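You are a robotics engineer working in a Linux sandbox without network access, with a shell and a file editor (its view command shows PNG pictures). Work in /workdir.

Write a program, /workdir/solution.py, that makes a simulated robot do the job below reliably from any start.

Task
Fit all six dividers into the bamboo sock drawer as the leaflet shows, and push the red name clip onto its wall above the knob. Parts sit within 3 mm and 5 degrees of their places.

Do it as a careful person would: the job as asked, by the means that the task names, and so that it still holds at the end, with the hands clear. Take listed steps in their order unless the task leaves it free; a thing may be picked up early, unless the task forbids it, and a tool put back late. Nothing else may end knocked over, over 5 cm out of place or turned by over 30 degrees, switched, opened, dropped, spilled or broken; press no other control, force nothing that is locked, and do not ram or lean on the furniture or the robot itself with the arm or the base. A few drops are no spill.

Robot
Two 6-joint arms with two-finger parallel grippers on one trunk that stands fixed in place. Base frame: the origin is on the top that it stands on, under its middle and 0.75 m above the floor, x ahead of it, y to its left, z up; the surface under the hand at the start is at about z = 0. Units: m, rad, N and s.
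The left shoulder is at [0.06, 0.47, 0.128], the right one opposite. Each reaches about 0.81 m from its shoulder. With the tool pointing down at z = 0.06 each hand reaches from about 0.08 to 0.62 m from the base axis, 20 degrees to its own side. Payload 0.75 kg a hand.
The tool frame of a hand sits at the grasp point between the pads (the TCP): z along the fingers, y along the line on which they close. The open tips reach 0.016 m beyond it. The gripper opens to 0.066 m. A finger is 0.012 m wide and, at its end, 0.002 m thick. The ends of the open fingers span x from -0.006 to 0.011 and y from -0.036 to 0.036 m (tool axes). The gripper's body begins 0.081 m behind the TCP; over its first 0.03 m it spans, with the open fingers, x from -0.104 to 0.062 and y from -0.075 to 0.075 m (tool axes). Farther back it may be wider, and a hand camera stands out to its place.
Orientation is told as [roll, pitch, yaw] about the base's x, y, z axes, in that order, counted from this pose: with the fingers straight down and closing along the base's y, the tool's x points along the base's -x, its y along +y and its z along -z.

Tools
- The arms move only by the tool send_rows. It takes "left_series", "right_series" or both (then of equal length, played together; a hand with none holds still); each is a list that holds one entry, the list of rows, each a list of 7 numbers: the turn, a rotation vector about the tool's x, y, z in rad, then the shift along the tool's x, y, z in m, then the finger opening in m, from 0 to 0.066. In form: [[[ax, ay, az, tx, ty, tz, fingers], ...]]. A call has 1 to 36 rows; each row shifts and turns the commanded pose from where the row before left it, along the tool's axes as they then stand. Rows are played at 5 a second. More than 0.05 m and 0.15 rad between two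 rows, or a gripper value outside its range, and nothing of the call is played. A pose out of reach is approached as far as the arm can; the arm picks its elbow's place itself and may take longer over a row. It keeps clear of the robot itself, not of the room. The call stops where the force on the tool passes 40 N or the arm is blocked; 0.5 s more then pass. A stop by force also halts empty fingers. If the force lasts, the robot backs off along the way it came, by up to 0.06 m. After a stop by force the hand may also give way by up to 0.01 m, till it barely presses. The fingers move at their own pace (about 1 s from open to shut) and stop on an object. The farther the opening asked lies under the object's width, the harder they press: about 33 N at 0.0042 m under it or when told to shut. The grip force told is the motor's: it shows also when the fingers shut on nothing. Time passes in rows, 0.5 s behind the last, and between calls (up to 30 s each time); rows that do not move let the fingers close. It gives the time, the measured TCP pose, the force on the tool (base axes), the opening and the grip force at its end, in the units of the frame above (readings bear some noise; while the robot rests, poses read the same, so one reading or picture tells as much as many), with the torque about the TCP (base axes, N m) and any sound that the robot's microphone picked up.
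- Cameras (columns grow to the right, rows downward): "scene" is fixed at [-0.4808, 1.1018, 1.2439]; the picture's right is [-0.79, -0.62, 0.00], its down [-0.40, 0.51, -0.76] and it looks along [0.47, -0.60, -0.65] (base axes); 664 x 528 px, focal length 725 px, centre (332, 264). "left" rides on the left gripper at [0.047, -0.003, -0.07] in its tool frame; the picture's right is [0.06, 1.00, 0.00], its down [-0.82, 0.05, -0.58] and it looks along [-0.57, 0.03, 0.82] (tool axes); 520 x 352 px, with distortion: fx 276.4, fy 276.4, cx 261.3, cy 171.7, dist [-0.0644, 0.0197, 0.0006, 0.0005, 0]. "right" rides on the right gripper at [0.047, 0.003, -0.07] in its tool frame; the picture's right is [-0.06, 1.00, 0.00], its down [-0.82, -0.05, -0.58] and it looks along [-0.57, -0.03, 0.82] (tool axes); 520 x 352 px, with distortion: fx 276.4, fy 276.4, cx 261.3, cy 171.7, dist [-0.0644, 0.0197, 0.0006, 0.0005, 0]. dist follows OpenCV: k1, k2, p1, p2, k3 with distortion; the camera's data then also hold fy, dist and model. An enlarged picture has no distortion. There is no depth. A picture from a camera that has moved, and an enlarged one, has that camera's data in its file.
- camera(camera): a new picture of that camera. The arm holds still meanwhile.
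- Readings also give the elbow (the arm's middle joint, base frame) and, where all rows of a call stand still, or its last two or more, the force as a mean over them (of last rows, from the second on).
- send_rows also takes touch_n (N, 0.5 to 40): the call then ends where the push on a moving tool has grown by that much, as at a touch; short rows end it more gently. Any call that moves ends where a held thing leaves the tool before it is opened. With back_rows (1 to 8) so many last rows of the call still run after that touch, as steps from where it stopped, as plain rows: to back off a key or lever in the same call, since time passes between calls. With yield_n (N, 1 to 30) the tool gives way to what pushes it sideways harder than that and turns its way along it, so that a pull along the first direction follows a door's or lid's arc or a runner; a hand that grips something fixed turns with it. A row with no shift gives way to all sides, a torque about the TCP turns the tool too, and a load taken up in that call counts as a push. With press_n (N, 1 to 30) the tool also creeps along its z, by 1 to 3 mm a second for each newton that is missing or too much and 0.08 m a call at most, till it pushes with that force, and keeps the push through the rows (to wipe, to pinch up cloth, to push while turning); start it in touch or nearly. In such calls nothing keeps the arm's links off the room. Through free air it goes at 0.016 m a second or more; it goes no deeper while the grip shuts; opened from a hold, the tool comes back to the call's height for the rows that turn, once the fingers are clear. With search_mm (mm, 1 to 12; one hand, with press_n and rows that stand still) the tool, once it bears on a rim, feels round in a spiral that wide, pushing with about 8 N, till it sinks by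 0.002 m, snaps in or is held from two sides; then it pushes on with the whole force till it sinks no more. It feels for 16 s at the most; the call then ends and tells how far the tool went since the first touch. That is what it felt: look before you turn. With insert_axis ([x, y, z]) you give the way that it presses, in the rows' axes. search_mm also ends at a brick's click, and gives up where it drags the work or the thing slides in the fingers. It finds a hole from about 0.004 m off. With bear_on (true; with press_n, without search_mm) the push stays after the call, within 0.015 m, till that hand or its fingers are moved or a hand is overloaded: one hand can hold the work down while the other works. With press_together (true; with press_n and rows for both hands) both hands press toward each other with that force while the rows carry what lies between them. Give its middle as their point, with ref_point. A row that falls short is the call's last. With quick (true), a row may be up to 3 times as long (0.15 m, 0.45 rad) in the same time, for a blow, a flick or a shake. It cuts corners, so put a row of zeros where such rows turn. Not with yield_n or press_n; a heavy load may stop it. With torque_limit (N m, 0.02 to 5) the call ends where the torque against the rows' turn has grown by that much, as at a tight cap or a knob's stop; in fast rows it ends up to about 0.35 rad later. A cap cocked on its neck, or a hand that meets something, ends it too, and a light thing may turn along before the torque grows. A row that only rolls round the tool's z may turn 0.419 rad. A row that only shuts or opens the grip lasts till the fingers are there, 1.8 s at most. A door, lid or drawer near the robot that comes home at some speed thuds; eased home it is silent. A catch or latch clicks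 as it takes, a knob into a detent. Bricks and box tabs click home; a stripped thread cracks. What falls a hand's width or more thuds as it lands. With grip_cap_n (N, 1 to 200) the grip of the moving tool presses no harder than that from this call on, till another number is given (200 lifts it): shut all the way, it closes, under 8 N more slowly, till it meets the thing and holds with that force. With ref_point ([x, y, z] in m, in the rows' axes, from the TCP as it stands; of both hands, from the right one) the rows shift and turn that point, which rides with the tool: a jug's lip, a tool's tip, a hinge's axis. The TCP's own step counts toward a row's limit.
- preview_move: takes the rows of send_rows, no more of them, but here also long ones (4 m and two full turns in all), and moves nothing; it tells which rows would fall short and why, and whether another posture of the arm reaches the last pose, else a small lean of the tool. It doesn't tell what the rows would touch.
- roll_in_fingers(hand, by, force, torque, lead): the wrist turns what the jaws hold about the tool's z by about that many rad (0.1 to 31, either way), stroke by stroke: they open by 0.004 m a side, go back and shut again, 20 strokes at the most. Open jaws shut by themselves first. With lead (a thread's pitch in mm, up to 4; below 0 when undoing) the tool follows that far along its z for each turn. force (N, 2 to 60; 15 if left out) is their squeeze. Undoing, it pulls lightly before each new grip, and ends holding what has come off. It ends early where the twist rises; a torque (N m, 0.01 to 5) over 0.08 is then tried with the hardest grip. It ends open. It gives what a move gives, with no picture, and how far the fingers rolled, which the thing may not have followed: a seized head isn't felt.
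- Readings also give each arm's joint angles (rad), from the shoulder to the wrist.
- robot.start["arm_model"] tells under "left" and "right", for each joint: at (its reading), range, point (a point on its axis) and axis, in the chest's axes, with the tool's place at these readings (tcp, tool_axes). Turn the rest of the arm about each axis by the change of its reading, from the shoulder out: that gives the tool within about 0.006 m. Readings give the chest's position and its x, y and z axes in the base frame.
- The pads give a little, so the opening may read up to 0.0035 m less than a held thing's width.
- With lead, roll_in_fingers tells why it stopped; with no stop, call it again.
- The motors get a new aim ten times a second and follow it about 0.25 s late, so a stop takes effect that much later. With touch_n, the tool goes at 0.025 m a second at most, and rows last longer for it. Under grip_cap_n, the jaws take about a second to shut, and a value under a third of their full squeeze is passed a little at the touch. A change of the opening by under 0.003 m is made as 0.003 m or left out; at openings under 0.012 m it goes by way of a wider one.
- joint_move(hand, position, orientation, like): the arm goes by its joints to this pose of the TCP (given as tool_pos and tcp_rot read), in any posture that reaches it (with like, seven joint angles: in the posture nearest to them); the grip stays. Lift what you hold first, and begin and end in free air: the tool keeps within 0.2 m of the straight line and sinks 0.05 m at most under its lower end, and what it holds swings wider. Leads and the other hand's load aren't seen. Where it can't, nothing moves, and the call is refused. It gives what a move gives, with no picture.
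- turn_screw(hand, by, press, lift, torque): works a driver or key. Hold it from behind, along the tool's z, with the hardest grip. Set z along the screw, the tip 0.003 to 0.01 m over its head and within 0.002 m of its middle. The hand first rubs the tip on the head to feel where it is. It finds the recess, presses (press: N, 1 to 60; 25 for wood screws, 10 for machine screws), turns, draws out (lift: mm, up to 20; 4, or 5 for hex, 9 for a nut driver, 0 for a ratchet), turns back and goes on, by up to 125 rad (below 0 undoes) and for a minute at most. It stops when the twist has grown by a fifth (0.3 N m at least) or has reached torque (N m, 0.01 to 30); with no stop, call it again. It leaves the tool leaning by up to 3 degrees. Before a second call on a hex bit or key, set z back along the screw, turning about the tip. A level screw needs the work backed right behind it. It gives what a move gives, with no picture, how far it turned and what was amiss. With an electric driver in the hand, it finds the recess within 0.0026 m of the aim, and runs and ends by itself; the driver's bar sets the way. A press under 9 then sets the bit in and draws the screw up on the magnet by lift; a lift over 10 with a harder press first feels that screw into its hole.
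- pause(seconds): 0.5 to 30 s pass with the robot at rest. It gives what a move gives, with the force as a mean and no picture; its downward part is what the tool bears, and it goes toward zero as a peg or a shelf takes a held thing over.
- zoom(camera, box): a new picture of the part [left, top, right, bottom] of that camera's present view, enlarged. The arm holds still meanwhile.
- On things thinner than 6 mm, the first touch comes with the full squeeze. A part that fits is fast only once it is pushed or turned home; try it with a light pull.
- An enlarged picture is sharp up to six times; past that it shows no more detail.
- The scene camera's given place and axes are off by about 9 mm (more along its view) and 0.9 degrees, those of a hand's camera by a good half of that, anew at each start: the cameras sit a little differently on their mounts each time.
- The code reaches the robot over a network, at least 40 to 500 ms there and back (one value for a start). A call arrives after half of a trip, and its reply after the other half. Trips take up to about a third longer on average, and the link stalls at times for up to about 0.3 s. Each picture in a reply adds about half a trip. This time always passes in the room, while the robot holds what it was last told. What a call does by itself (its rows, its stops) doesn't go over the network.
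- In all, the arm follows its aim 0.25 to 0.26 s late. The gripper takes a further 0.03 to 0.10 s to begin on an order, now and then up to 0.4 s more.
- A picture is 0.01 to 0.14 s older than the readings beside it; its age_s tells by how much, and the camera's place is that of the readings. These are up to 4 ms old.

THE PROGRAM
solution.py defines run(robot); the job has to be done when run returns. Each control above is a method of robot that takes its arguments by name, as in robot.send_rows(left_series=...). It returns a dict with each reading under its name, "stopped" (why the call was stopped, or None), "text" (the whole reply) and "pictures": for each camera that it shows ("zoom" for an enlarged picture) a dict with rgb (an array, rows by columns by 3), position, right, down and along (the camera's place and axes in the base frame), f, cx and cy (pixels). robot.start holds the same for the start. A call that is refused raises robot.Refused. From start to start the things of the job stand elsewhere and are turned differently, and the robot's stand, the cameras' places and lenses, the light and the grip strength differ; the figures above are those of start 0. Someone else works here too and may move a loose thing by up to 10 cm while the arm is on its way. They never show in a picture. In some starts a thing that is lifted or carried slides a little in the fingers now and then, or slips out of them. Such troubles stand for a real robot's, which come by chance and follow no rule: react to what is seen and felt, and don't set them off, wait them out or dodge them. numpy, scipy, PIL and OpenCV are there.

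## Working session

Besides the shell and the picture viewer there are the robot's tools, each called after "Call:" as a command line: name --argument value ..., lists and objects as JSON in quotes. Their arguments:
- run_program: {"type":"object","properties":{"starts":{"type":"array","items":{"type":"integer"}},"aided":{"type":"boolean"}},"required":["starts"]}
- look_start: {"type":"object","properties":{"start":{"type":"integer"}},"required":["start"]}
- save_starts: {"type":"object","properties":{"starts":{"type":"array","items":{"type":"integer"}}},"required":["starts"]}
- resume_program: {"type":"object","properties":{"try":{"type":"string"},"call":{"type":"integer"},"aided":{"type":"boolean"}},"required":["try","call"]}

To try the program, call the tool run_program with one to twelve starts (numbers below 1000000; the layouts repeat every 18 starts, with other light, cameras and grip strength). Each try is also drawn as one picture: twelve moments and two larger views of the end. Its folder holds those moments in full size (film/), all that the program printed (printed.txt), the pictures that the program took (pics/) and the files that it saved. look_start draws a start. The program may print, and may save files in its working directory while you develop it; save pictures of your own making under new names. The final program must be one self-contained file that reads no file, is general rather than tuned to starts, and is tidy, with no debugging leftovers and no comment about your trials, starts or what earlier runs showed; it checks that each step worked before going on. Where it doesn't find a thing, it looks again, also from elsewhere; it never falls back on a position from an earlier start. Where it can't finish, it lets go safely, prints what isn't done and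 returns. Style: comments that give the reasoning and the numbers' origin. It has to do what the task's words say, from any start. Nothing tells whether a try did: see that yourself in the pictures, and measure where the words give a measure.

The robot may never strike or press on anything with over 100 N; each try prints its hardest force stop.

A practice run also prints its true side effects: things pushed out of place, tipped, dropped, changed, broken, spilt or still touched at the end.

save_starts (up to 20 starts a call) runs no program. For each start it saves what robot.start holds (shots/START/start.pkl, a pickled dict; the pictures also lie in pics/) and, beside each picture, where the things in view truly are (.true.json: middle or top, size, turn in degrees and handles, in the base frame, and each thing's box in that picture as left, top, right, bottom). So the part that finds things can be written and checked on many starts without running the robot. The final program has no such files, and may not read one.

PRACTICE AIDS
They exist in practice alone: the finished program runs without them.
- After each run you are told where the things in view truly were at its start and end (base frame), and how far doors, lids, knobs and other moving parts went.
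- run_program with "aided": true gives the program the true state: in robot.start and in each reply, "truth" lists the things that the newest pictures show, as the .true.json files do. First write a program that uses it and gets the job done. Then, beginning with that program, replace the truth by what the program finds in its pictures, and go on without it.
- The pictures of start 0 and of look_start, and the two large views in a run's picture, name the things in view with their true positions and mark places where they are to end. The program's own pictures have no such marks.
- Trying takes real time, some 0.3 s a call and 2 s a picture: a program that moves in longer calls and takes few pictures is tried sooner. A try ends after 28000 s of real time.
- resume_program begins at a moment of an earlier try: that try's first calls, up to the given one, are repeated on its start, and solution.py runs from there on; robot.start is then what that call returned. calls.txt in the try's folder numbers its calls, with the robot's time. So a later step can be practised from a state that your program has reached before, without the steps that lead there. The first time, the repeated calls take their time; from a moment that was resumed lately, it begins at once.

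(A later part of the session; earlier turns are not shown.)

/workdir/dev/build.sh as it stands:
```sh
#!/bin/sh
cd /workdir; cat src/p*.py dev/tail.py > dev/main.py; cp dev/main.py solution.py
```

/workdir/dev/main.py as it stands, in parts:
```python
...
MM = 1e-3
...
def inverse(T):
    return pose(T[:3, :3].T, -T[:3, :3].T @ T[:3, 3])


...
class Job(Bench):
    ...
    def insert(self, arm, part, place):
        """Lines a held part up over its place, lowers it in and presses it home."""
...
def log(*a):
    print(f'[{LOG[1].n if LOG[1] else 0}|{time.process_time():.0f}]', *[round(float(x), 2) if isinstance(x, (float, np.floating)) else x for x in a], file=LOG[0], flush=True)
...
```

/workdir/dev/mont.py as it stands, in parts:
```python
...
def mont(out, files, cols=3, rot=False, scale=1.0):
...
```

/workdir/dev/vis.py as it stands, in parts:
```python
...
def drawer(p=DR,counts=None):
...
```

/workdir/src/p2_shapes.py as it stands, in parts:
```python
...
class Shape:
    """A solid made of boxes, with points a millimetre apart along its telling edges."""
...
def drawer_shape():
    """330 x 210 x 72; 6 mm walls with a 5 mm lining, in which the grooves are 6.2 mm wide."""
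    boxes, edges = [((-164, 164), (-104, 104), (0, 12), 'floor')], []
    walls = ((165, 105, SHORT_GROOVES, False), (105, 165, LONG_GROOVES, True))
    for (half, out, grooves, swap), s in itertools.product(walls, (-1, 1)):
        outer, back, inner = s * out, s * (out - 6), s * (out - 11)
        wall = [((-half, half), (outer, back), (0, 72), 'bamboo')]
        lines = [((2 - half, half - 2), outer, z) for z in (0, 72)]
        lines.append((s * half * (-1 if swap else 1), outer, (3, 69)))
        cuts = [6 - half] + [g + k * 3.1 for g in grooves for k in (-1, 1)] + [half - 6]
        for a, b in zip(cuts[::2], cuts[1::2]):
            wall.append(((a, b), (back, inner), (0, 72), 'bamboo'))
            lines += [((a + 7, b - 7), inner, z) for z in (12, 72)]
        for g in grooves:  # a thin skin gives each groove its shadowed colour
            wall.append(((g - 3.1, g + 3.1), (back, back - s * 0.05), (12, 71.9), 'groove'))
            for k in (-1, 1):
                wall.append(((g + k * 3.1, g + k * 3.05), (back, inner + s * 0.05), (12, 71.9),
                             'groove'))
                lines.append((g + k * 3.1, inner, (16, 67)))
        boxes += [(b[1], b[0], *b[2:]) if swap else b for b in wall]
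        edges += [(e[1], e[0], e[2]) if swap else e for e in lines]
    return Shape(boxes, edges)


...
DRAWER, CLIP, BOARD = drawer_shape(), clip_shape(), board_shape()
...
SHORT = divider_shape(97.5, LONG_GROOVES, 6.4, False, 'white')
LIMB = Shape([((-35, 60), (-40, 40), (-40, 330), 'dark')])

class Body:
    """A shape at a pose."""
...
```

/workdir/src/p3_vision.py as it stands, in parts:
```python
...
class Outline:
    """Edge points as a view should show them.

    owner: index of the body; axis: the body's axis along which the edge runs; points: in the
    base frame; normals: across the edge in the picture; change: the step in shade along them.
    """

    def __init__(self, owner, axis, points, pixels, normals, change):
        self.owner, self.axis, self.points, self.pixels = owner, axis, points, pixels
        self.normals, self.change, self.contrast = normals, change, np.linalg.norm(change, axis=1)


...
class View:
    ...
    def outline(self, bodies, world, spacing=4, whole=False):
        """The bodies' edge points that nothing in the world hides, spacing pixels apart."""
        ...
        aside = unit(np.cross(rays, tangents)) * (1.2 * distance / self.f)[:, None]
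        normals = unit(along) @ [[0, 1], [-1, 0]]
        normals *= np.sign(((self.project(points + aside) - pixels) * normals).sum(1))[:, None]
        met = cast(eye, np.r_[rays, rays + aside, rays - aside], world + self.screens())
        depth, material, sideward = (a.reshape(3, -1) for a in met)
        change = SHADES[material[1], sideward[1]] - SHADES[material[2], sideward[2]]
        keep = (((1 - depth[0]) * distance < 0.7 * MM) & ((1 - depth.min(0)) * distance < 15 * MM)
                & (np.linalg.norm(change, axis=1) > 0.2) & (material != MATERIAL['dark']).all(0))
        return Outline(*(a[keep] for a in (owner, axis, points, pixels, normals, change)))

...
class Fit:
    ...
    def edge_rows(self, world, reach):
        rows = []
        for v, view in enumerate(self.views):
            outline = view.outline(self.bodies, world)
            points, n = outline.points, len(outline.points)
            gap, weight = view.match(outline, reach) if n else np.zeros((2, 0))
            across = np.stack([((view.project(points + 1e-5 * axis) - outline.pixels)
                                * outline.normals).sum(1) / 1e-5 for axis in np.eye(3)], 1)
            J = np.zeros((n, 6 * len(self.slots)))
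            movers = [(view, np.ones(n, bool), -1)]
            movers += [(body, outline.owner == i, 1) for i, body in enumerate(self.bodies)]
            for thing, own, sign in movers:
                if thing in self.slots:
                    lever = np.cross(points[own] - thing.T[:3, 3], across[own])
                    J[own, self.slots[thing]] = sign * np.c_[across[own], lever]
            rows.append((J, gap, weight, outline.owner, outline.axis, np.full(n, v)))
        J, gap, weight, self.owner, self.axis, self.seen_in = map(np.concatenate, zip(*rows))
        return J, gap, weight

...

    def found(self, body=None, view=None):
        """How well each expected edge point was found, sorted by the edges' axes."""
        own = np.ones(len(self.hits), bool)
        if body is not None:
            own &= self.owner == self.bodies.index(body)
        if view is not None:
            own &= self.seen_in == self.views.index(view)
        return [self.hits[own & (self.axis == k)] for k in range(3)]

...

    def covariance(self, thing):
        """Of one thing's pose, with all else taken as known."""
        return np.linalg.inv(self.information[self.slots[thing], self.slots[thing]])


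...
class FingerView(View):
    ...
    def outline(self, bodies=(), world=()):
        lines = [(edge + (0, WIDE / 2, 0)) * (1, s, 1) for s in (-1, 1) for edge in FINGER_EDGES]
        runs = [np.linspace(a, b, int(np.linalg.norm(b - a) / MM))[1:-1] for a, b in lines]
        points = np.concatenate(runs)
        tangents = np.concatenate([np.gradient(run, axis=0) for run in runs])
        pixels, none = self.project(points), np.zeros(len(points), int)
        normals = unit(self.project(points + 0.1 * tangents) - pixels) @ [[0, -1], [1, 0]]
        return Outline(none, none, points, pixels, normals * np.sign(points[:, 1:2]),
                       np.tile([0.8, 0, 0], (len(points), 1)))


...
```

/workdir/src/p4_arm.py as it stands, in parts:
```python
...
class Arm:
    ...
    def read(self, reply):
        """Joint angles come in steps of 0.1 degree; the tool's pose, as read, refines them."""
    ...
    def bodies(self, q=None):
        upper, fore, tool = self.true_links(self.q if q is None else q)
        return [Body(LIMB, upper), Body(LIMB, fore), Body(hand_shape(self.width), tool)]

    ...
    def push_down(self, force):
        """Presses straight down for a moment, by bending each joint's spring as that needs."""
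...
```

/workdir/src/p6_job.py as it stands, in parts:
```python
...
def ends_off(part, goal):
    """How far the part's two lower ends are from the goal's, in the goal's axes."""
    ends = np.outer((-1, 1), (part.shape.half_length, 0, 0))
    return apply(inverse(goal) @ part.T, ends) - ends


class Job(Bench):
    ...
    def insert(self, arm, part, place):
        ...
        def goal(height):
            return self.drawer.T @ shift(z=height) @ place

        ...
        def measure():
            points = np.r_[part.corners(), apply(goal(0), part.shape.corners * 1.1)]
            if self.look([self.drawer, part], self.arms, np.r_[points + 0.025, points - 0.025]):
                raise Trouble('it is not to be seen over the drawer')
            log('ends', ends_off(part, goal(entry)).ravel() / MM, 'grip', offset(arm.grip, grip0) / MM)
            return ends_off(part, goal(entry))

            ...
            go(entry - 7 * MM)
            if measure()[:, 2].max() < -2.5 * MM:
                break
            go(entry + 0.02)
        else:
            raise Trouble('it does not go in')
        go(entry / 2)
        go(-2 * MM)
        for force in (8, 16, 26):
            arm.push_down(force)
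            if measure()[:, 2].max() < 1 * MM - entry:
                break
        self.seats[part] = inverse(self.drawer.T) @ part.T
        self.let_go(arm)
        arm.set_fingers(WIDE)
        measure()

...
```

View /workdir/pics/m.png

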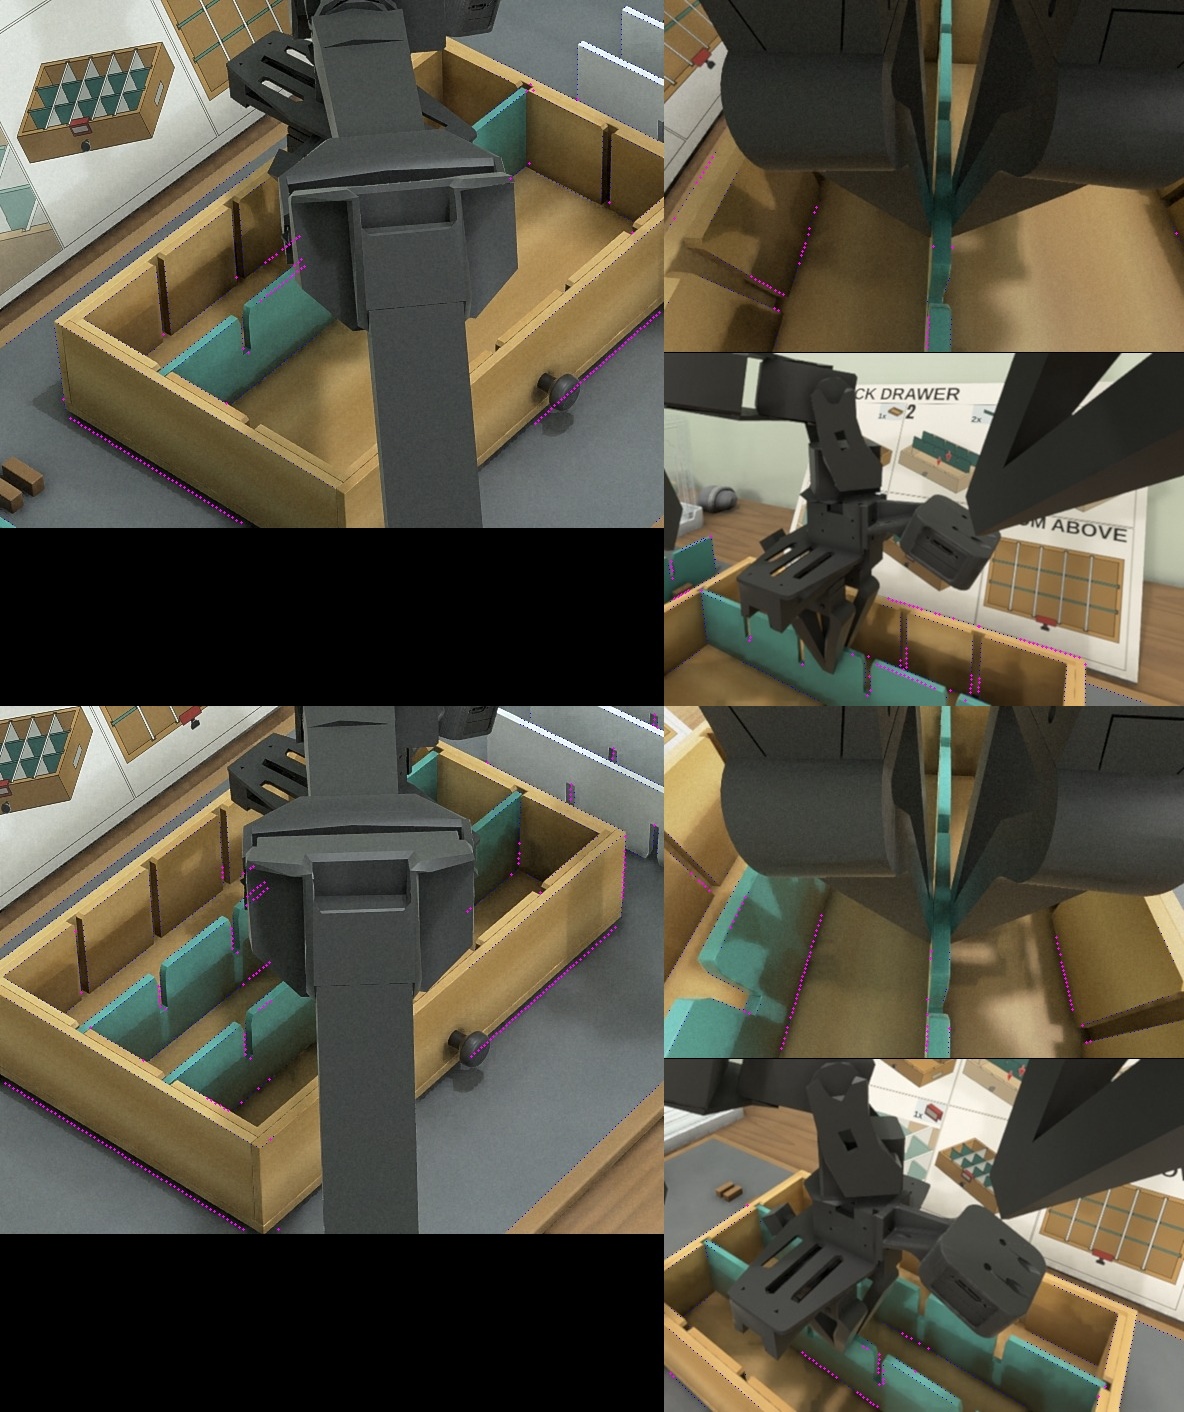

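```bash
cd /workdir; python - <<'E'
import sys; sys.path.insert(0,'dev')
import cv2; from mont import mont
a=cv2.imread('runs/010_start0/looks/134.jpg')[...,::-1]; b=cv2.imread('runs/010_start0/looks/099.jpg')[...,::-1]; c=cv2.imread('runs/010_start0/looks/066.jpg')[...,::-1]
f=lambda im,x,y:cv2.resize(im[y:y+130,x:x+160],None,fx=3,fy=3,interpolation=cv2.INTER_CUBIC)
mont('pics/m.png',[f(a,170,398),f(a,150,290),f(a,800,530),f(b,150,280),f(b,700,520),f(c,130,250)],3)
E
```

```text
(no output)
```

View /workdir/pics/m.png

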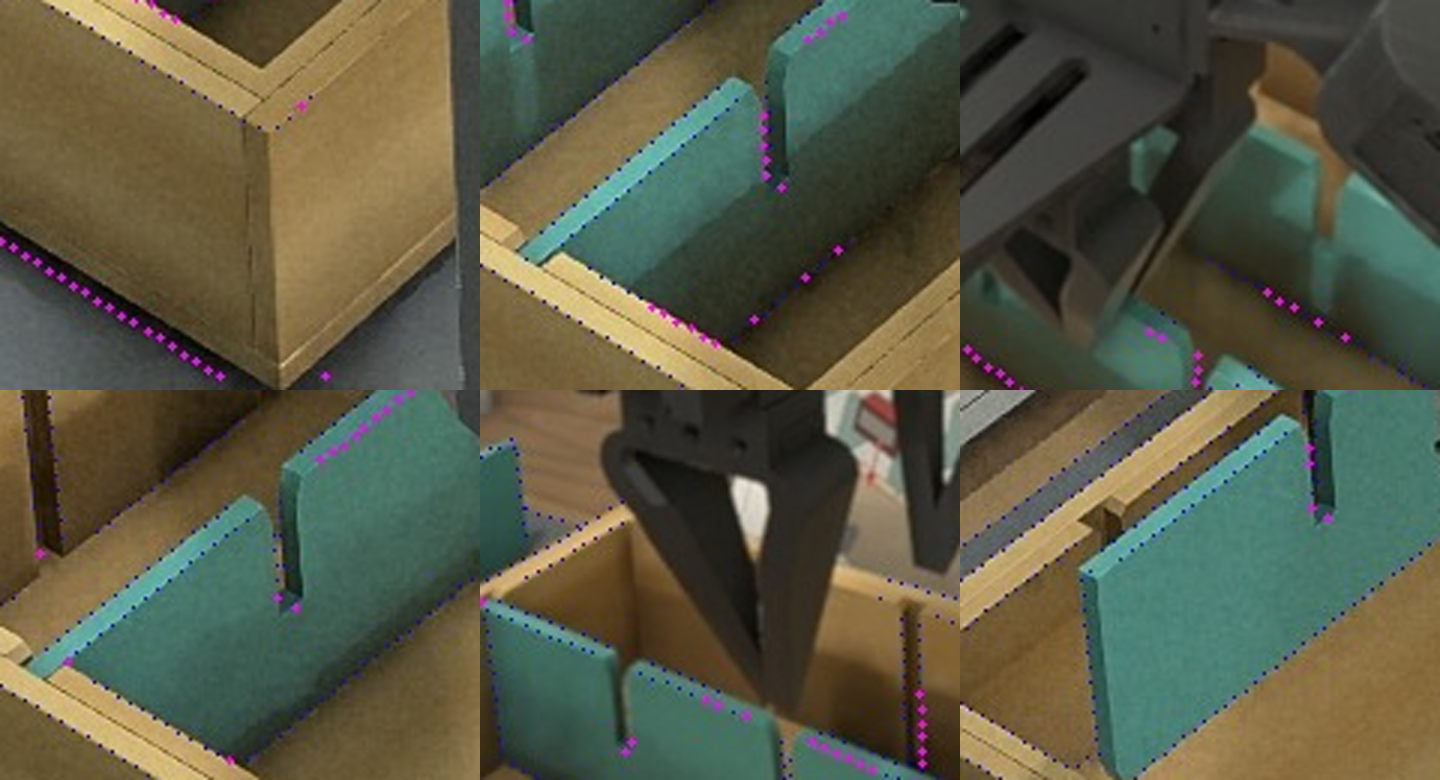

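```bash
cd /workdir; python - <<'E'
p='src/p2_shapes.py'; s=open(p).read()
s=s.replace('''"""330 x 210 x 72; 6 mm walls with a 5 mm lining, in which the grooves are 6.2 mm wide."""''','''"""330 x 210 x 72, on 3 mm feet; 6 mm walls with a 5 mm lining that has 6.2 mm grooves."""''')
s=s.replace("(0, 12), 'floor'","(3, 12), 'floor'").replace("(0, 72), 'bamboo'","(3, 72), 'bamboo'").replace("for z in (0, 72)]","for z in (3, 72)]").replace("outer, (3, 69))","outer, (5, 70))")
s=s.replace("LIMB = Shape([((-35, 60), (-40, 40), (-40, 330), 'dark')])","""UPPER_ARM = Shape([((-30, 30), (-30, 30), (0, 300), 'dark'), ((-60, 60), (-60, 60), (-90, 70), 'dark'),
                   ((-35, 85), (-56, 56), (245, 335), 'dark')])
FOREARM = Shape([((-30, 30), (-45, 45), (0, 330), 'dark')])""")
open(p,'w').write(s)
p='src/p4_arm.py'; s=open(p).read()
s=s.replace("[Body(LIMB, upper), Body(LIMB, fore),","[Body(UPPER_ARM, upper), Body(FOREARM, fore),")
open(p,'w').write(s)
p='src/p3_vision.py'; s=open(p).read()
s=s.replace('''    base frame; normals: across the edge in the picture; change: the step in shade along them.
    """

    def __init__(self, owner, axis, points, pixels, normals, change):
        self.owner, self.axis, self.points, self.pixels = owner, axis, points, pixels
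        self.normals, self.change, self.contrast = normals, change, np.linalg.norm(change, axis=1)
''','''    base frame; normals: across the edge in the picture; change: the step in shade along them;
    crease: whether two faces merely meet there, which a shadow can make invisible.
    """

    def __init__(self, owner, axis, points, pixels, normals, change, crease):
        self.owner, self.axis, self.points, self.pixels = owner, axis, points, pixels
        self.normals, self.change, self.crease = normals, change, crease
        self.contrast = np.linalg.norm(change, axis=1)
''')
s=s.replace('''        return Outline(*(a[keep] for a in (owner, axis, points, pixels, normals, change)))''','''        level = (np.minimum(depth[1:], 2).max(0) - 1) * self.f < 8
        crease = (material[1] == material[2]) | (level & (sideward[1] != sideward[2]))
        return Outline(*(a[keep] for a in (owner, axis, points, pixels, normals, change, crease)))''')
s=s.replace("np.tile([0.8, 0, 0], (len(points), 1)))","np.tile([0.8, 0, 0], (len(points), 1)), none)")
s=s.replace('''outline.axis, np.full(n, v)))
        J, gap, weight, self.owner, self.axis, self.seen_in = map(np.concatenate, zip(*rows))
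''','''outline.axis, outline.crease, np.full(n, v)))
        J, gap, weight, *labels = map(np.concatenate, zip(*rows))
        self.owner, self.axis, self.crease, self.seen_in = labels
''')
a=s.index("    def found("); b=s.index("    def covariance")
s=s[:a]+'''    def tally(self, body=None, view=None):
        """How many edge points were found, and how many expected, for each axis of the bodies."""
        counts = np.where(self.crease, 0.35 + 0.65 * self.hits, 1)
        if body is not None:
            counts *= self.owner == self.bodies.index(body)
        if view is not None:
            counts *= self.seen_in == self.views.index(view)
        return [np.bincount(self.axis, weights, 3) for weights in (counts * self.hits, counts)]

    def share(self, body=None, view=None):
        """The share of the expected edges that were found: over 0.7 if right, under 0.55 if not.

        The root lets short edges count, and a few points alone can't reach a high share.
        """
        found, expected = self.tally(body, view)
        return (found / np.maximum(np.sqrt(expected), 1)).sum() / max(np.sqrt(expected).sum(), 9)

    def evidence(self, body=None):
        """To rank rival poses: a pose gains nothing by having most of its edges hidden."""
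        return (self.share(body) - 0.45) * np.sqrt(self.tally(body)[1]).sum()

'''+s[b:]
open(p,'w').write(s)
p='src/p6_job.py'; s=open(p).read()
s=s.replace('''        for force in (8, 16, 26):
            arm.push_down(force)
            if measure()[:, 2].max() < 1 * MM - entry:
                break
        self.seats[part] = inverse(self.drawer.T) @ part.T
''','''        for force in (28,) if part.shape is CLIP else (8, 16, 26):
            arm.push_down(force)
            log('pushed', ends_off(part, goal(0)).ravel() / MM)
            if ends_off(part, goal(0))[:, 2].mean() < 2.5 * MM:
                break
        self.seats[part], part.T = place, goal(0)
''')
open(p,'w').write(s)
E
sh dev/build.sh
```

```text
(no output)
```

Call:
run_program --starts '[0,7]' --aided true

```text
start 0: the program ran to its end; ended at 352 s after 190 calls; force stops 0; side effects: short divider is still touched; picture: runs/011_start0/film.png
truly, at the start (base frame, m): bamboo sock drawer middle [0.397, 0.11, 0.045], turned -90.0 degrees; long divider middle [0.392, 0.39, 0.038], turned 0.0 degrees; long divider middle [0.392, 0.335, 0.038], turned 0.0 degrees; short divider middle [0.352, -0.115, 0.038], turned 0.0 degrees; short divider middle [0.352, -0.16, 0.038], turned 0.0 degrees; short divider middle [0.352, -0.205, 0.038], turned 0.0 degrees; short divider middle [0.352, -0.25, 0.038], turned 0.0 degrees; red name clip middle [0.433, 0.49, 0.022], turned -99.0 degrees; grey work board middle [0.392, 0.11, 0.01], turned -90.0 degrees; sock drawer leaflet middle [0.704, 0.11, 0.133], turned -90.0 degrees
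truly, at the end (base frame, m): bamboo sock drawer middle [0.397, 0.11, 0.045], turned -90.0 degrees; long divider middle [0.374, 0.11, 0.05], turned -90.0 degrees; long divider middle [0.438, 0.11, 0.05], turned -90.0 degrees; short divider middle [0.406, 0.017, 0.05], turned 0.0 degrees; short divider middle [0.389, 0.096, 0.155], turned 60.0 degrees; short divider middle [0.352, -0.205, 0.038], turned 0.0 degrees; short divider middle [0.352, -0.25, 0.038], turned 0.0 degrees; red name clip middle [0.433, 0.49, 0.022], turned -99.0 degrees; grey work board middle [0.392, 0.11, 0.01], turned -90.0 degrees; base tier left door middle [0.326, 0.581, 0.121], turned to 0.0 degrees (shut 0.0, open 150.0); base tier door frame middle [0.435, 0.581, 0.096], turned to 90.0 degrees (shut 0.0, open 90.0); sock drawer leaflet middle [0.704, 0.11, 0.133], turned -90.0 degrees; base tier right door middle [0.544, 0.58, 0.121], turned to 0.0 degrees (shut 0.0, open 150.0)
truly, parts that move: spray bottle trigger turns from 0 (shut) to 20 (open) degrees: -0 at the start, -0 to -0 on the way, -0 at the end; base tier front snap bead slides from 0 (shut) to 4 (open) mm: 0 at the start, 0 to 0 on the way, 0 at the end; base tier door frame turns from 0 (shut) to 90 (open) degrees: 90 at the start, 90 to 90 on the way, 90 at the end; base tier right door turns from 0 (shut) to 150 (open) degrees: 0 at the start, 0 to 0 on the way, 0 at the end; base tier left door turns from 0 (shut) to 150 (open) degrees: 0 at the start, 0 to 0 on the way, 0 at the end; base tier left side panel turns from 0 (shut) to 90 (open) degrees: 90 at the start, 90 to 90 on the way, 90 at the end
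~^^^^^^^^
  File "solution.py", line 1515, in run
    job.work()
    ~~~~~~~~^^
  File "solution.py", line 1501, in work
    self.fit_part(part, place)
    ~~~~~~~~~~~~~^^^^^^^^^^^^^
  File "solution.py", line 1480, in fit_part
    self.take(arm, part, grip)
    ~~~~~~~~~^^^^^^^^^^^^^^^^^
  File "solution.py", line 1392, in take
    self.travel(arm, part.T @ inverse(grip) @ shift(z=-UP))
    ~~~~~~~~~~~^^^^^^^^^^^^^^^^^^^^^^^^^^^^^^^^^^^^^^^^^^^^
  File "solution.py", line 1293, in travel
    raise Trouble(f'no free way for the {arm.side} arm')
<run_path>.Trouble: no free way for the left arm

start 7: the program ran to its end; ended at 491 s after 264 calls; force stops 0; side effects: short divider is still touched; picture: runs/011_start7/film.png
truly, at the start (base frame, m): bamboo sock drawer middle [0.395, 0.058, 0.045], turned -5.0 degrees; long divider middle [0.392, 0.39, 0.038], turned 0.0 degrees; long divider middle [0.392, 0.335, 0.038], turned 0.0 degrees; short divider middle [0.352, -0.115, 0.038], turned 0.0 degrees; short divider middle [0.352, -0.16, 0.038], turned 0.0 degrees; short divider middle [0.352, -0.205, 0.038], turned 0.0 degrees; short divider middle [0.352, -0.25, 0.038], turned 0.0 degrees; red name clip middle [0.451, 0.463, 0.022], turned 138.0 degrees; grey work board middle [0.392, 0.11, 0.01], turned -90.0 degrees; sock drawer leaflet middle [0.704, 0.11, 0.133], turned -90.0 degrees
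truly, at the end (base frame, m): bamboo sock drawer middle [0.395, 0.058, 0.045], turned -5.0 degrees; long divider middle [0.398, 0.099, 0.05], turned 175.0 degrees; long divider middle [0.393, 0.035, 0.05], turned -5.0 degrees; short divider middle [0.303, 0.074, 0.05], turned -95.0 degrees; short divider middle [0.365, 0.069, 0.05], turned 85.0 degrees; short divider middle [0.427, 0.064, 0.05], turned -95.0 degrees; short divider middle [0.379, 0.109, 0.154], turned -121.0 degrees; red name clip middle [0.451, 0.463, 0.022], turned 138.0 degrees; grey work board middle [0.392, 0.11, 0.01], turned -90.0 degrees; base tier left door middle [0.331, 0.587, 0.121], turned to 0.0 degrees (shut 0.0, open 150.0); base tier front snap bead middle [0.44, 0.589, 0.217], slid to 0.0 (shut 0.0, open 0.004); base tier door frame middle [0.44, 0.587, 0.096], turned to 90.0 degrees (shut 0.0, open 90.0); sock drawer leaflet middle [0.704, 0.11, 0.133], turned -90.0 degrees; base tier right door middle [0.549, 0.587, 0.121], turned to 0.0 degrees (shut 0.0, open 150.0)
truly, parts that move: spray bottle trigger turns from 0 (shut) to 20 (open) degrees: -0 at the start, -0 to -0 on the way, -0 at the end; base tier front snap bead slides from 0 (shut) to 4 (open) mm: 0 at the start, 0 to 0 on the way, 0 at the end; base tier door frame turns from 0 (shut) to 90 (open) degrees: 90 at the start, 90 to 90 on the way, 90 at the end; base tier left door turns from 0 (shut) to 150 (open) degrees: 0 at the start, 0 to 0 on the way, 0 at the end; base tier right door turns from 0 (shut) to 150 (open) degrees: 0 at the start, 0 to 0 on the way, 0 at the end; base tier left side panel turns from 0 (shut) to 90 (open) degrees: 90 at the start, 90 to 90 on the way, 90 at the end
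~^^^^^^^^
  File "solution.py", line 1515, in run
    job.work()
    ~~~~~~~~^^
  File "solution.py", line 1501, in work
    self.fit_part(part, place)
    ~~~~~~~~~~~~~^^^^^^^^^^^^^
  File "solution.py", line 1480, in fit_part
    self.take(arm, part, grip)
    ~~~~~~~~~^^^^^^^^^^^^^^^^^
  File "solution.py", line 1392, in take
    self.travel(arm, part.T @ inverse(grip) @ shift(z=-UP))
    ~~~~~~~~~~~^^^^^^^^^^^^^^^^^^^^^^^^^^^^^^^^^^^^^^^^^^^^
  File "solution.py", line 1293, in travel
    raise Trouble(f'no free way for the {arm.side} arm')
<run_path>.Trouble: no free way for the left arm
```

```bash
cd /workdir; for s in 0 7; do sed -n '/=== part 0.1 /,$p' runs/011_start$s/log.txt | grep -v -e bias -e '^ ' | cut -c1-110 | head -64; done
```

```text
[127|44] === part 0.1 [-93.   0.  12.]
[127|45] grip right [ 0. 30.  0.] [-0.  0. 52.]
[127|45] travel right 3 [ 312.4 -113.1  112.3]
[130|45] look [0.98] [0.93, 0.87]
[133|45] at grip [-0.6 -0.  -0.1  4.3  3.  -0.7]
[134|45] width 3.8
[136|46] travel right 1 [397.5  18.4 158.1]
[137|46] travel left 1 [446.1 107.6 223.4]
[141|47] look [0.87, 0.88] [0.87, 0.92, 0.88]
[141|47] ends [-2.4  0.1 25.7 -2.4  0.  24.6] grip [-0.5 -0.  -0.2  0.3 -5.4  1.9]
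[150|48] look [0.83, 0.86] [0.82, 0.93, 0.84]
[150|49] ends [-1.1 -2.   6.6 -1.1 -1.8  5.4] grip [-0.3  0.1 -0.3 -0.4 -6.4 -0.4]
[157|50] look [0.84, 0.87] [0.82, 0.92, 0.85]
[157|50] ends [0.4 0.1 5.6 0.4 0.7 5.8] grip [-0.4  0.2 -0.3 -1.9 -7.3 -0.6]
[167|51] look [0.81, 0.82] [0.8, 0.9, 0.77]
[167|51] ends [-1.2  0.2 -8.7 -1.2 -0.5 -9.3] grip [-0.2  0.2 -0.4 -2.1 -4.2  1.4]
[170|51] push 8 [9.63, 6.66, 9.55] [ -0.5  -0.9  -0.   21.9  32.4 -13. ]
[171|51] pushed [-2.5  1.4  3.5 -2.6 -0.2 -2.9]
[177|52] look [0.73, 0.81] [0.75, 0.83, 0.79]
[177|52] ends [ -1.1  -0.3 -59.6  -1.1  -0.3 -59.8] grip [-0.2  0.2 -0.4 -2.1 -4.2  1.4]
[177|52] === part 0.1 [-31.   0.  12.]
[177|53] grip right [ 76.1  -0.  163.1] [72.5 -0.  52. ]
[177|53] travel right 3 [ 223.9 -157.5   99.5]
[180|53] look [0.94] [0.91, 0.8]
[186|53] at grip [-0.7 -0.2  0.5  5.2 -4.3 -0.9]
[187|53] width 3.8
[188|53] grip left [  0.  -0. 180.] [ 0.  0. 52.]
[189|55] travel right 3 [343.1  36.  181.9]
[190|55] Traceback (most recent call last):
<run_path>.Trouble: no free way for the left arm

[118|36] === part 0.1 [-93.   0.  12.]
[118|36] grip right [ 0. 20.  0.] [ 0.  0. 52.]
[118|36] travel right 1 [ 374.3 -128.5  116.7]
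[121|37] look [0.81] [0.98, 0.83]
[126|37] at grip [  0.4   0.4   0.5   1.9 -11.6   2.9]
[127|37] width 3.8
[129|37] travel right 3 [303.9  64.5 157.4]
[131|38] travel left 1 [216.9 137.  217.3]
[135|40] look [0.85, 0.8] [0.83, 0.84, 0.84]
[135|40] ends [ 0.1  0.5 20.4  0.   0.1 16.8] grip [-0.3  0.1  0.9 -2.6  6.7  8. ]
[143|41] look [0.82, 0.78] [0.8, 0.83, 0.8]
[143|42] ends [0.2 0.2 2.6 0.2 0.8 2. ] grip [-0.6  0.1  1.4 -3.6  4.9 10.6]
[147|43] look [0.8, 0.79] [0.8, 0.83, 0.79]
[147|43] ends [-1.3  0.2 -7.9 -1.3 -0.  -9. ] grip [-0.7  0.1  1.3 -2.6  1.2 10.7]
[150|43] push 8 [-0.54, 3.56, 1.56] [-0.4 -0.5 -0.2 -5.2 -6.5  1.4]
[151|43] pushed [-1.8 -0.2  1.  -1.8  0.1 -0.3]
[157|44] look [0.76, 0.79] [0.76, 0.78, 0.84]
[157|45] ends [ -1.2  -0.3 -60.   -1.2  -0.3 -60.2] grip [-0.7  0.1  1.3 -2.6  1.2 10.7]
[157|45] === part 0.1 [-31.   0.  12.]
[157|45] grip right [ 0. 20.  0.] [ 0.  0. 52.]
[157|45] travel right 1 [ 333.5 -170.4  116.5]
[160|45] look [0.98] [0.94, 0.96]
[163|45] at grip [-0.2 -0.1  0.2  0.9  0.3 -1.6]
[164|45] width 3.8
[165|45] travel right 1 [365.6  59.6 157.9]
[166|47] travel left 1 [211.5 158.4 265.9]
[170|48] look [0.82, 0.86] [0.82, 0.85, 0.81]
[170|48] ends [ 0.6  1.6 27.4  0.6  1.8 26.3] grip [-1.1  0.2  0.1 -2.8  0.2  4.7]
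[179|50] look [0.79, 0.81] [0.81, 0.79, 0.77]
[179|50] ends [0.5 1.2 6.  0.5 1.1 6.4] grip [-1.2  0.1  0.1 -1.5  1.   4.5]
[187|51] look [0.79, 0.79] [0.81, 0.78, 0.77]
[187|51] ends [ 0.7 -0.4  5.   0.7 -1.   5.6] grip [-1.3  0.1  0.1 -1.7  0.8  4.5]
[197|53] look [0.78, 0.78] [0.8, 0.78, 0.78]
[197|53] ends [-0.8  0.5 -8.1 -0.8  0.7 -8.7] grip [-1.1  0.1  0.1 -1.7 -0.4  5.5]
[200|53] push 8 [3.44, 9.62, 6.78] [-0.5 -0.4 -0.1 -5.5 -7.9  2.7]
[201|53] pushed [-0.8 -0.5  0.9 -0.8 -0.3  0. ]
[207|55] look [0.73, 0.82] [0.75, 0.76, 0.81]
[207|55] ends [ -1.   -0.7 -59.7  -1.   -0.2 -59.7] grip [-1.1  0.1  0.1 -1.7 -0.4  5.5]
[207|55] === part 0.1 [31.  0. 12.]
[207|55] grip right [ 0. 30.  0.] [-0.  0. 52.]
[207|55] travel right 3 [ 386.3 -217.4  113.3]
[210|55] look [0.88] [0.89, 0.86]
[213|56] at grip [ 0.2 -0.6  1.8 -0.1 -2.1 -2.3]
[214|56] width 3.8
[215|56] travel right 3 [427.8  54.7 158.9]
[217|57] travel left 1 [328.5 110.2 216.8]
[221|58] look [0.71, 0.81] [0.76, 0.81, 0.69]
[221|58] ends [-2.   2.  18.4 -2.1  0.4 16.4] grip [-0.5  0.3  0.3 -3.1 -0.6  4.1]
[226|60] look [0.71, 0.8] [0.77, 0.81, 0.67]
[226|60] ends [0.5 0.2 8.4 0.5 0.7 8.2] grip [-0.7  0.2  0.2 -2.6 -1.9  1.9]
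[242|61] look [0.69, 0.81] [0.76, 0.79, 0.68]
[242|61] ends [-0.8 -0.3 -8.2 -0.8  0.4 -9.1] grip [-0.9  0.2  0.4 -2.2 -2.2  1.7]
[245|61] push 8 [0.47, 6.72, 6.16] [ -1.   -1.   -0.3 -19.4 -18.1   9.2]
[246|61] pushed [-2.1 -1.3  2.  -2.1 -0.4 -2.2]
[252|63] look [0.71, 0.86] [0.75, 0.68, 0.77]
[252|63] ends [ -0.9  -0.6 -59.5  -0.9  -0.4 -59.5] grip [-0.9  0.2  0.4 -2.2 -2.2  1.7]
[252|63] === part 0.1 [93.  0. 12.]
[252|64] grip right [ 0. 30.  0.] [-72.5   0.   52. ]
[252|64] travel right 3 [ 456.3 -258.8  113.3]
[255|64] look [0.89] [0.87, 0.9]
[259|64] at grip [-0.3  0.1  0.7  1.7 -4.8  1.5]
[260|64] width 3.8
[261|64] grip left [  0. -20.   0.] [-0.  0. 52.]
[262|66] travel right 3 [343.7  37.2 182.8]
```

```bash
cd /workdir && ls && ls runs && wc -l src/*.py dev/*.py && cat src/p1_geometry.py src/p2_shapes.py
```

```text
dev
pics
runs
shots
solution.py
src
start0
002_start2
003_start2
004_start2
005_start2
006_start2
006_start3
006_start4
007_start0
007_start1
007_start10
007_start11
007_start12
007_start14
007_start17
007_start4
007_start7
007_start8
008_start0
008_start17
008_start4
008_start7
009_start0
009_start7
010_start0
011_start0
011_start7
    86 src/p1_geometry.py
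   191 src/p2_shapes.py
   379 src/p3_vision.py
   255 src/p4_arm.py
   285 src/p5_bench.py
   319 src/p6_job.py
    35 dev/base.py
    14 dev/fing0.py
    62 dev/fing1.py
    27 dev/kin0.py
    46 dev/kin1.py
    13 dev/kin2.py
  1548 dev/main.py
    14 dev/mont.py
    15 dev/mv1.py
    40 dev/rec.py
    20 dev/t1.py
    26 dev/t10.py
    64 dev/t2.py
     8 dev/t3.py
    17 dev/t4.py
    20 dev/t5.py
     7 dev/t6.py
    15 dev/t7.py
    13 dev/t8.py
     8 dev/t9.py
    33 dev/tail.py
    50 dev/util.py
   214 dev/vis.py
  3824 total
"""Fits six dividers into the sock drawer and pushes the name clip onto its front wall.

The leaflet's order: two long dividers (slots up), four short ones across them (slots down),
then the clip above the knob.

The grooves leave about a millimetre of play, while the arms are off by a centimetre and some
degrees. So everything rests on fitting the parts' known outlines to pictures: first to map
the table and to calibrate both arms, then to measure each held part against the drawer while
the free hand watches from the side.
"""
import itertools

import cv2
import numpy as np
from scipy.optimize import least_squares
from scipy.spatial.transform import Rotation

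MM = 1e-3
DEG = np.pi / 180


class Trouble(Exception):
    """A step did not work."""


# ---------------------------------------------------------------------------------------------
# Poses (4 x 4 matrices)
# ---------------------------------------------------------------------------------------------

def pose(rotation=np.eye(3), place=(0, 0, 0)):
    T = np.eye(4)
    T[:3, :3], T[:3, 3] = rotation, place
    return T


def matrix(vector):
    return cv2.Rodrigues(np.array(vector, float))[0]


def rotvec(R):
    axis = np.array([R[2, 1] - R[1, 2], R[0, 2] - R[2, 0], R[1, 0] - R[0, 1]]) / 2
    sin, cos = np.linalg.norm(axis), (np.trace(R) - 1) / 2
    if sin < 1e-6:
        return axis if cos > 0 else cv2.Rodrigues(np.array(R))[0].ravel()
    return axis * np.arctan2(sin, cos) / sin


def shift(x=0.0, y=0.0, z=0.0):
    return pose(place=(x, y, z))


def turn(x=0.0, y=0.0, z=0.0):
    return pose(matrix((x, y, z)))


def inverse(T):
    return pose(T[:3, :3].T, -T[:3, :3].T @ T[:3, 3])


def apply(T, points):
    return np.asarray(points) @ T[:3, :3].T + T[:3, 3]


def nudge(T, step):
    """T shifted by step[:3] and turned about its own origin by step[3:], in base axes."""
    return pose(matrix(step[3:]) @ T[:3, :3], T[:3, 3] + step[:3])


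def offset(T, origin):
    """The step with which nudge takes origin to T."""
    return np.r_[T[:3, 3] - origin[:3, 3], rotvec(T[:3, :3] @ origin[:3, :3].T)]


def heading(T):
    return np.arctan2(T[1, 0], T[0, 0])


def unit(vectors):
    return vectors / (np.linalg.norm(vectors, axis=-1, keepdims=True) + 1e-12)


def span(reach, step):
    """Evenly spaced values from -reach to reach, zero among them."""
    return np.linspace(-reach, reach, 2 * int(np.ceil(reach / step - 1e-9)) + 1)


# ---------------------------------------------------------------------------------------------
# What the things look like. Sizes are in mm, measured on the parts in enlarged pictures. Each
# thing's origin is the middle of its foot, with x along its length and z up.
# ---------------------------------------------------------------------------------------------

# Typical RGB of each material's upward and sideward faces. Only the ratios between neighbouring
# faces are used, which neither exposure nor a colour cast changes.
COLOURS = {
    'beyond': ((150, 150, 140), (150, 150, 140)),
    'mat': ((125, 125, 125), (125, 125, 125)),
    'table': ((185, 135, 92), (150, 100, 60)),
    'ply': ((205, 160, 100), (150, 105, 60)),
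    'block': ((140, 100, 70), (90, 60, 40)),
    'bamboo': ((245, 205, 125), (175, 125, 55)),
    'floor': ((220, 172, 102), (175, 125, 55)),
    'groove': ((140, 100, 50), (100, 65, 25)),
    'green': ((120, 200, 175), (55, 125, 105)),
    'white': ((235, 235, 235), (160, 160, 152)),
    'red': ((215, 90, 75), (150, 45, 40)),
    'dark': ((55, 50, 47), (45, 42, 40)),
}
MATERIAL = {name: i for i, name in enumerate(COLOURS)}
# Log brightness, red against green and green against blue. The last two weigh more, because
# shadows hardly change them.
SHADE_AXES = np.array([[1 / 3, 1.5, 0], [1 / 3, -1.5, 1.2], [1 / 3, 0, -1.2]], np.float32)


def shade(rgb):
    return np.log(np.asarray(rgb, np.float32) + 12) @ SHADE_AXES


SHADES = shade(list(COLOURS.values()))

MAT_Z = 8.5 * MM                      # top of the work board, above the table
RIM, FLOOR = 72 * MM, 12 * MM         # the drawer's, above its foot
LONG_GROOVES = (-32, 32)              # across the drawer; also the short dividers' slots
SHORT_GROOVES = (-93, -31, 31, 93)    # along the drawer; also the long dividers' slots
KNOB = np.array([0, -105.5, 37]) * MM  # where the knob's stem meets the front wall


class Shape:
    """A solid made of boxes, with points a millimetre apart along its telling edges."""

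    def __init__(self, boxes, edges=()):
        sides = np.array([box[:3] for box in boxes], float) * MM
        self.low, self.high = sides.min(2), sides.max(2)
        self.material = np.array([MATERIAL[box[3]] for box in boxes])
        self.corners = np.array(list(itertools.product(*zip(self.low.min(0), self.high.max(0)))))
        self.half_length, self.half_width, self.height = self.high.max(0)
        self.hues = SHADES[self.material[0], :, 1:]
        if edges:
            ends = np.array([[[v[k] if isinstance(v, tuple) else v for v in edge] for k in (0, 1)]
                             for edge in edges], float) * MM
            along = ends[:, 1] - ends[:, 0]
            counts = np.round(np.linalg.norm(along, axis=1) / MM).astype(int)
            edge = np.repeat(np.arange(len(edges)), counts)
            self.count = counts[edge]
            self.rank = np.concatenate([np.arange(n) - n // 2 for n in counts])
            fraction = (self.rank + self.count // 2 + 0.5) / self.count
            self.points = ends[edge, 0] + fraction[:, None] * along[edge]
            self.tangents = unit(along[edge])
            self.axis = np.abs(self.tangents).argmax(1)


def drawer_shape():
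    """330 x 210 x 72, on 3 mm feet; 6 mm walls with a 5 mm lining that has 6.2 mm grooves."""
    boxes, edges = [((-164, 164), (-104, 104), (3, 12), 'floor')], []
    walls = ((165, 105, SHORT_GROOVES, False), (105, 165, LONG_GROOVES, True))
    for (half, out, grooves, swap), s in itertools.product(walls, (-1, 1)):
        outer, back, inner = s * out, s * (out - 6), s * (out - 11)
        wall = [((-half, half), (outer, back), (3, 72), 'bamboo')]
        lines = [((2 - half, half - 2), outer, z) for z in (3, 72)]
        lines.append((s * half * (-1 if swap else 1), outer, (5, 70)))
        cuts = [6 - half] + [g + k * 3.1 for g in grooves for k in (-1, 1)] + [half - 6]
        for a, b in zip(cuts[::2], cuts[1::2]):
            wall.append(((a, b), (back, inner), (3, 72), 'bamboo'))
            lines += [((a + 7, b - 7), inner, z) for z in (12, 72)]
        for g in grooves:  # a thin skin gives each groove its shadowed colour
            wall.append(((g - 3.1, g + 3.1), (back, back - s * 0.05), (12, 71.9), 'groove'))
            for k in (-1, 1):
                wall.append(((g + k * 3.1, g + k * 3.05), (back, inner + s * 0.05), (12, 71.9),
                             'groove'))
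                lines.append((g + k * 3.1, inner, (16, 67)))
        boxes += [(b[1], b[0], *b[2:]) if swap else b for b in wall]
        edges += [(e[1], e[0], e[2]) if swap else e for e in lines]
    return Shape(boxes, edges)


def divider_shape(half, slots, slot_width, slots_up, material):
    """5 thick and 58 high, with slots 30 deep. Edges stop short of the chamfered corners."""
    back, root, mouth, way = (0, 28, 58, 1) if slots_up else (58, 30, 0, -1)
    flanks = [g + k * slot_width / 2 for g in slots for k in (-1, 1)]
    cuts = [-half] + flanks + [half]
    teeth = list(zip(cuts[::2], cuts[1::2]))
    boxes = [((-half, half), (-2.5, 2.5), (back, root), material)]
    boxes += [(tooth, (-2.5, 2.5), (0, 58), material) for tooth in teeth]
    edges = [(x, (-1.5, 1.5), 58) for x in (-half, half)]
    for y in (-2.5, 2.5):
        edges += [((4 - half, half - 4), y, back)] + [((a + 4, b - 4), y, mouth) for a, b in teeth]
        edges += [(x, y, (5, 56)) for x in (-half, half)]
        edges += [(x, y, (root + 2 * way, mouth - 6 * way)) for x in flanks]
        edges += [((g - 2, g + 2), y, root) for g in slots]
    return Shape(boxes, edges)


def clip_shape():
    """A channel 48 x 18 x 26, open below, with a label on both sides."""
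    boxes, edges = [((-24, 24), (-9, 9), (23, 26), 'red')], []
    for s in (-1, 1):
        boxes.append(((-24, 24), (9 * s, 6 * s), (0, 26), 'red'))
        edges += [((-23, 23), 9 * s, 0), ((-23, 23), 9 * s, 26), (24 * s, (-8, 8), 26)]
        edges += [(x, 9 * s, (1, 25)) for x in (-24, 24)]
    return Shape(boxes, edges)


def board_shape():
    """A grey mat of 856 x 376 with a plywood border, and the table round it."""
    boxes = [((-428, 428), (-188, 188), (-1, 0), 'mat'),
             ((-440, 440), (-200, 200), (-8.5, -1), 'ply'),
             ((-1200, 1200), (-450, 450), (-30, -8.5), 'table')]
    edges = [e for s in (-1, 1) for e in (((-425, 425), 188 * s, 0), (428 * s, (-185, 185), 0))]
    return Shape(boxes, edges)


def hand_shape(opening):
    """The gripper in its tool frame, a little oversize: it serves to tell what it hides."""
    boxes = [((-25, 25), (-78, 78), (-118, -76)), ((-35, 35), (-35, 35), (-230, -118)),
             ((-115, -35), (-30, 30), (-160, -90)), ((20, 66), (-11, 11), (-96, -84))]
    for s in (-1, 1):
        inner = opening / 2 / MM - 0.5
        boxes.append(((-32, 32), (s * inner, s * (inner + 24)), (-76, -45)))
        for back in (4, 8, 13, 19, 26, 34, 46, 62):  # the fingers taper toward their tips
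            outer = inner + min(3 + 0.45 * back, 24)
            boxes.append(((-2.5 - 0.36 * back, 10 + 0.2 * back), (s * inner, s * outer),
                          (17 - back, 17 - 0.7 * back + 3)))
    return Shape([(*box, 'dark') for box in boxes])


DRAWER, CLIP, BOARD = drawer_shape(), clip_shape(), board_shape()
LONG = divider_shape(157.3, SHORT_GROOVES, 6.8, True, 'green')
SHORT = divider_shape(97.5, LONG_GROOVES, 6.4, False, 'white')
UPPER_ARM = Shape([((-30, 30), (-30, 30), (0, 300), 'dark'), ((-60, 60), (-60, 60), (-90, 70), 'dark'),
                   ((-35, 85), (-56, 56), (245, 335), 'dark')])
FOREARM = Shape([((-30, 30), (-45, 45), (0, 330), 'dark')])


class Body:
    """A shape at a pose."""

    def __init__(self, shape, T):
        self.shape, self.T = shape, T

    def corners(self):
        return apply(self.T, self.shape.corners)

    def middle(self):
        return self.corners().mean(0)

    def distances(self, points):
        local = apply(inverse(self.T), points)[:, None]
        outside = np.maximum(np.maximum(self.shape.low - local, local - self.shape.high), 0)
        return np.sqrt((outside ** 2).sum(2).min(1))


def cast(origin, rays, bodies):
    """For each ray: how far along it the first body is, its material, and 1 for a side face."""
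    depth = np.full(len(rays), np.inf)
    material, sideward = np.zeros((2, len(rays)), int)
    for body in bodies:
        R = body.T[:3, :3]
        start, local = (origin - body.T[:3, 3]) @ R, (rays @ R).astype(np.float32)
        slope = 1 / np.where(np.abs(local) < 1e-9, 1e-9, local)
        low, high = np.float32(body.shape.low - start), np.float32(body.shape.high - start)
        a, b = low.min(0) * slope, high.max(0) * slope
        leave = np.maximum(a, b).min(1)
        i = np.flatnonzero((np.minimum(a, b).max(1) <= leave) & (leave > 0))
        if not len(i):
            continue
        a, b = (side.T[:, None, :] * slope[i].T[:, :, None] for side in (low, high))
        faces = np.minimum(a, b)
        enter = faces.max(0)
        enter[(enter > np.maximum(a, b).min(0)) | (enter <= 0)] = np.inf
        row, box = np.arange(len(i)), enter.argmin(1)
        axis = faces[:, row, box].argmax(0)
        nearer = enter[row, box] < depth[i]
        depth[i[nearer]] = enter[row, box][nearer]
        material[i[nearer]] = body.shape.material[box[nearer]]
        sideward[i[nearer]] = (-np.sign(local[i, axis]) * R[2, axis] < 0.7)[nearer]
    return depth, material, sideward
```

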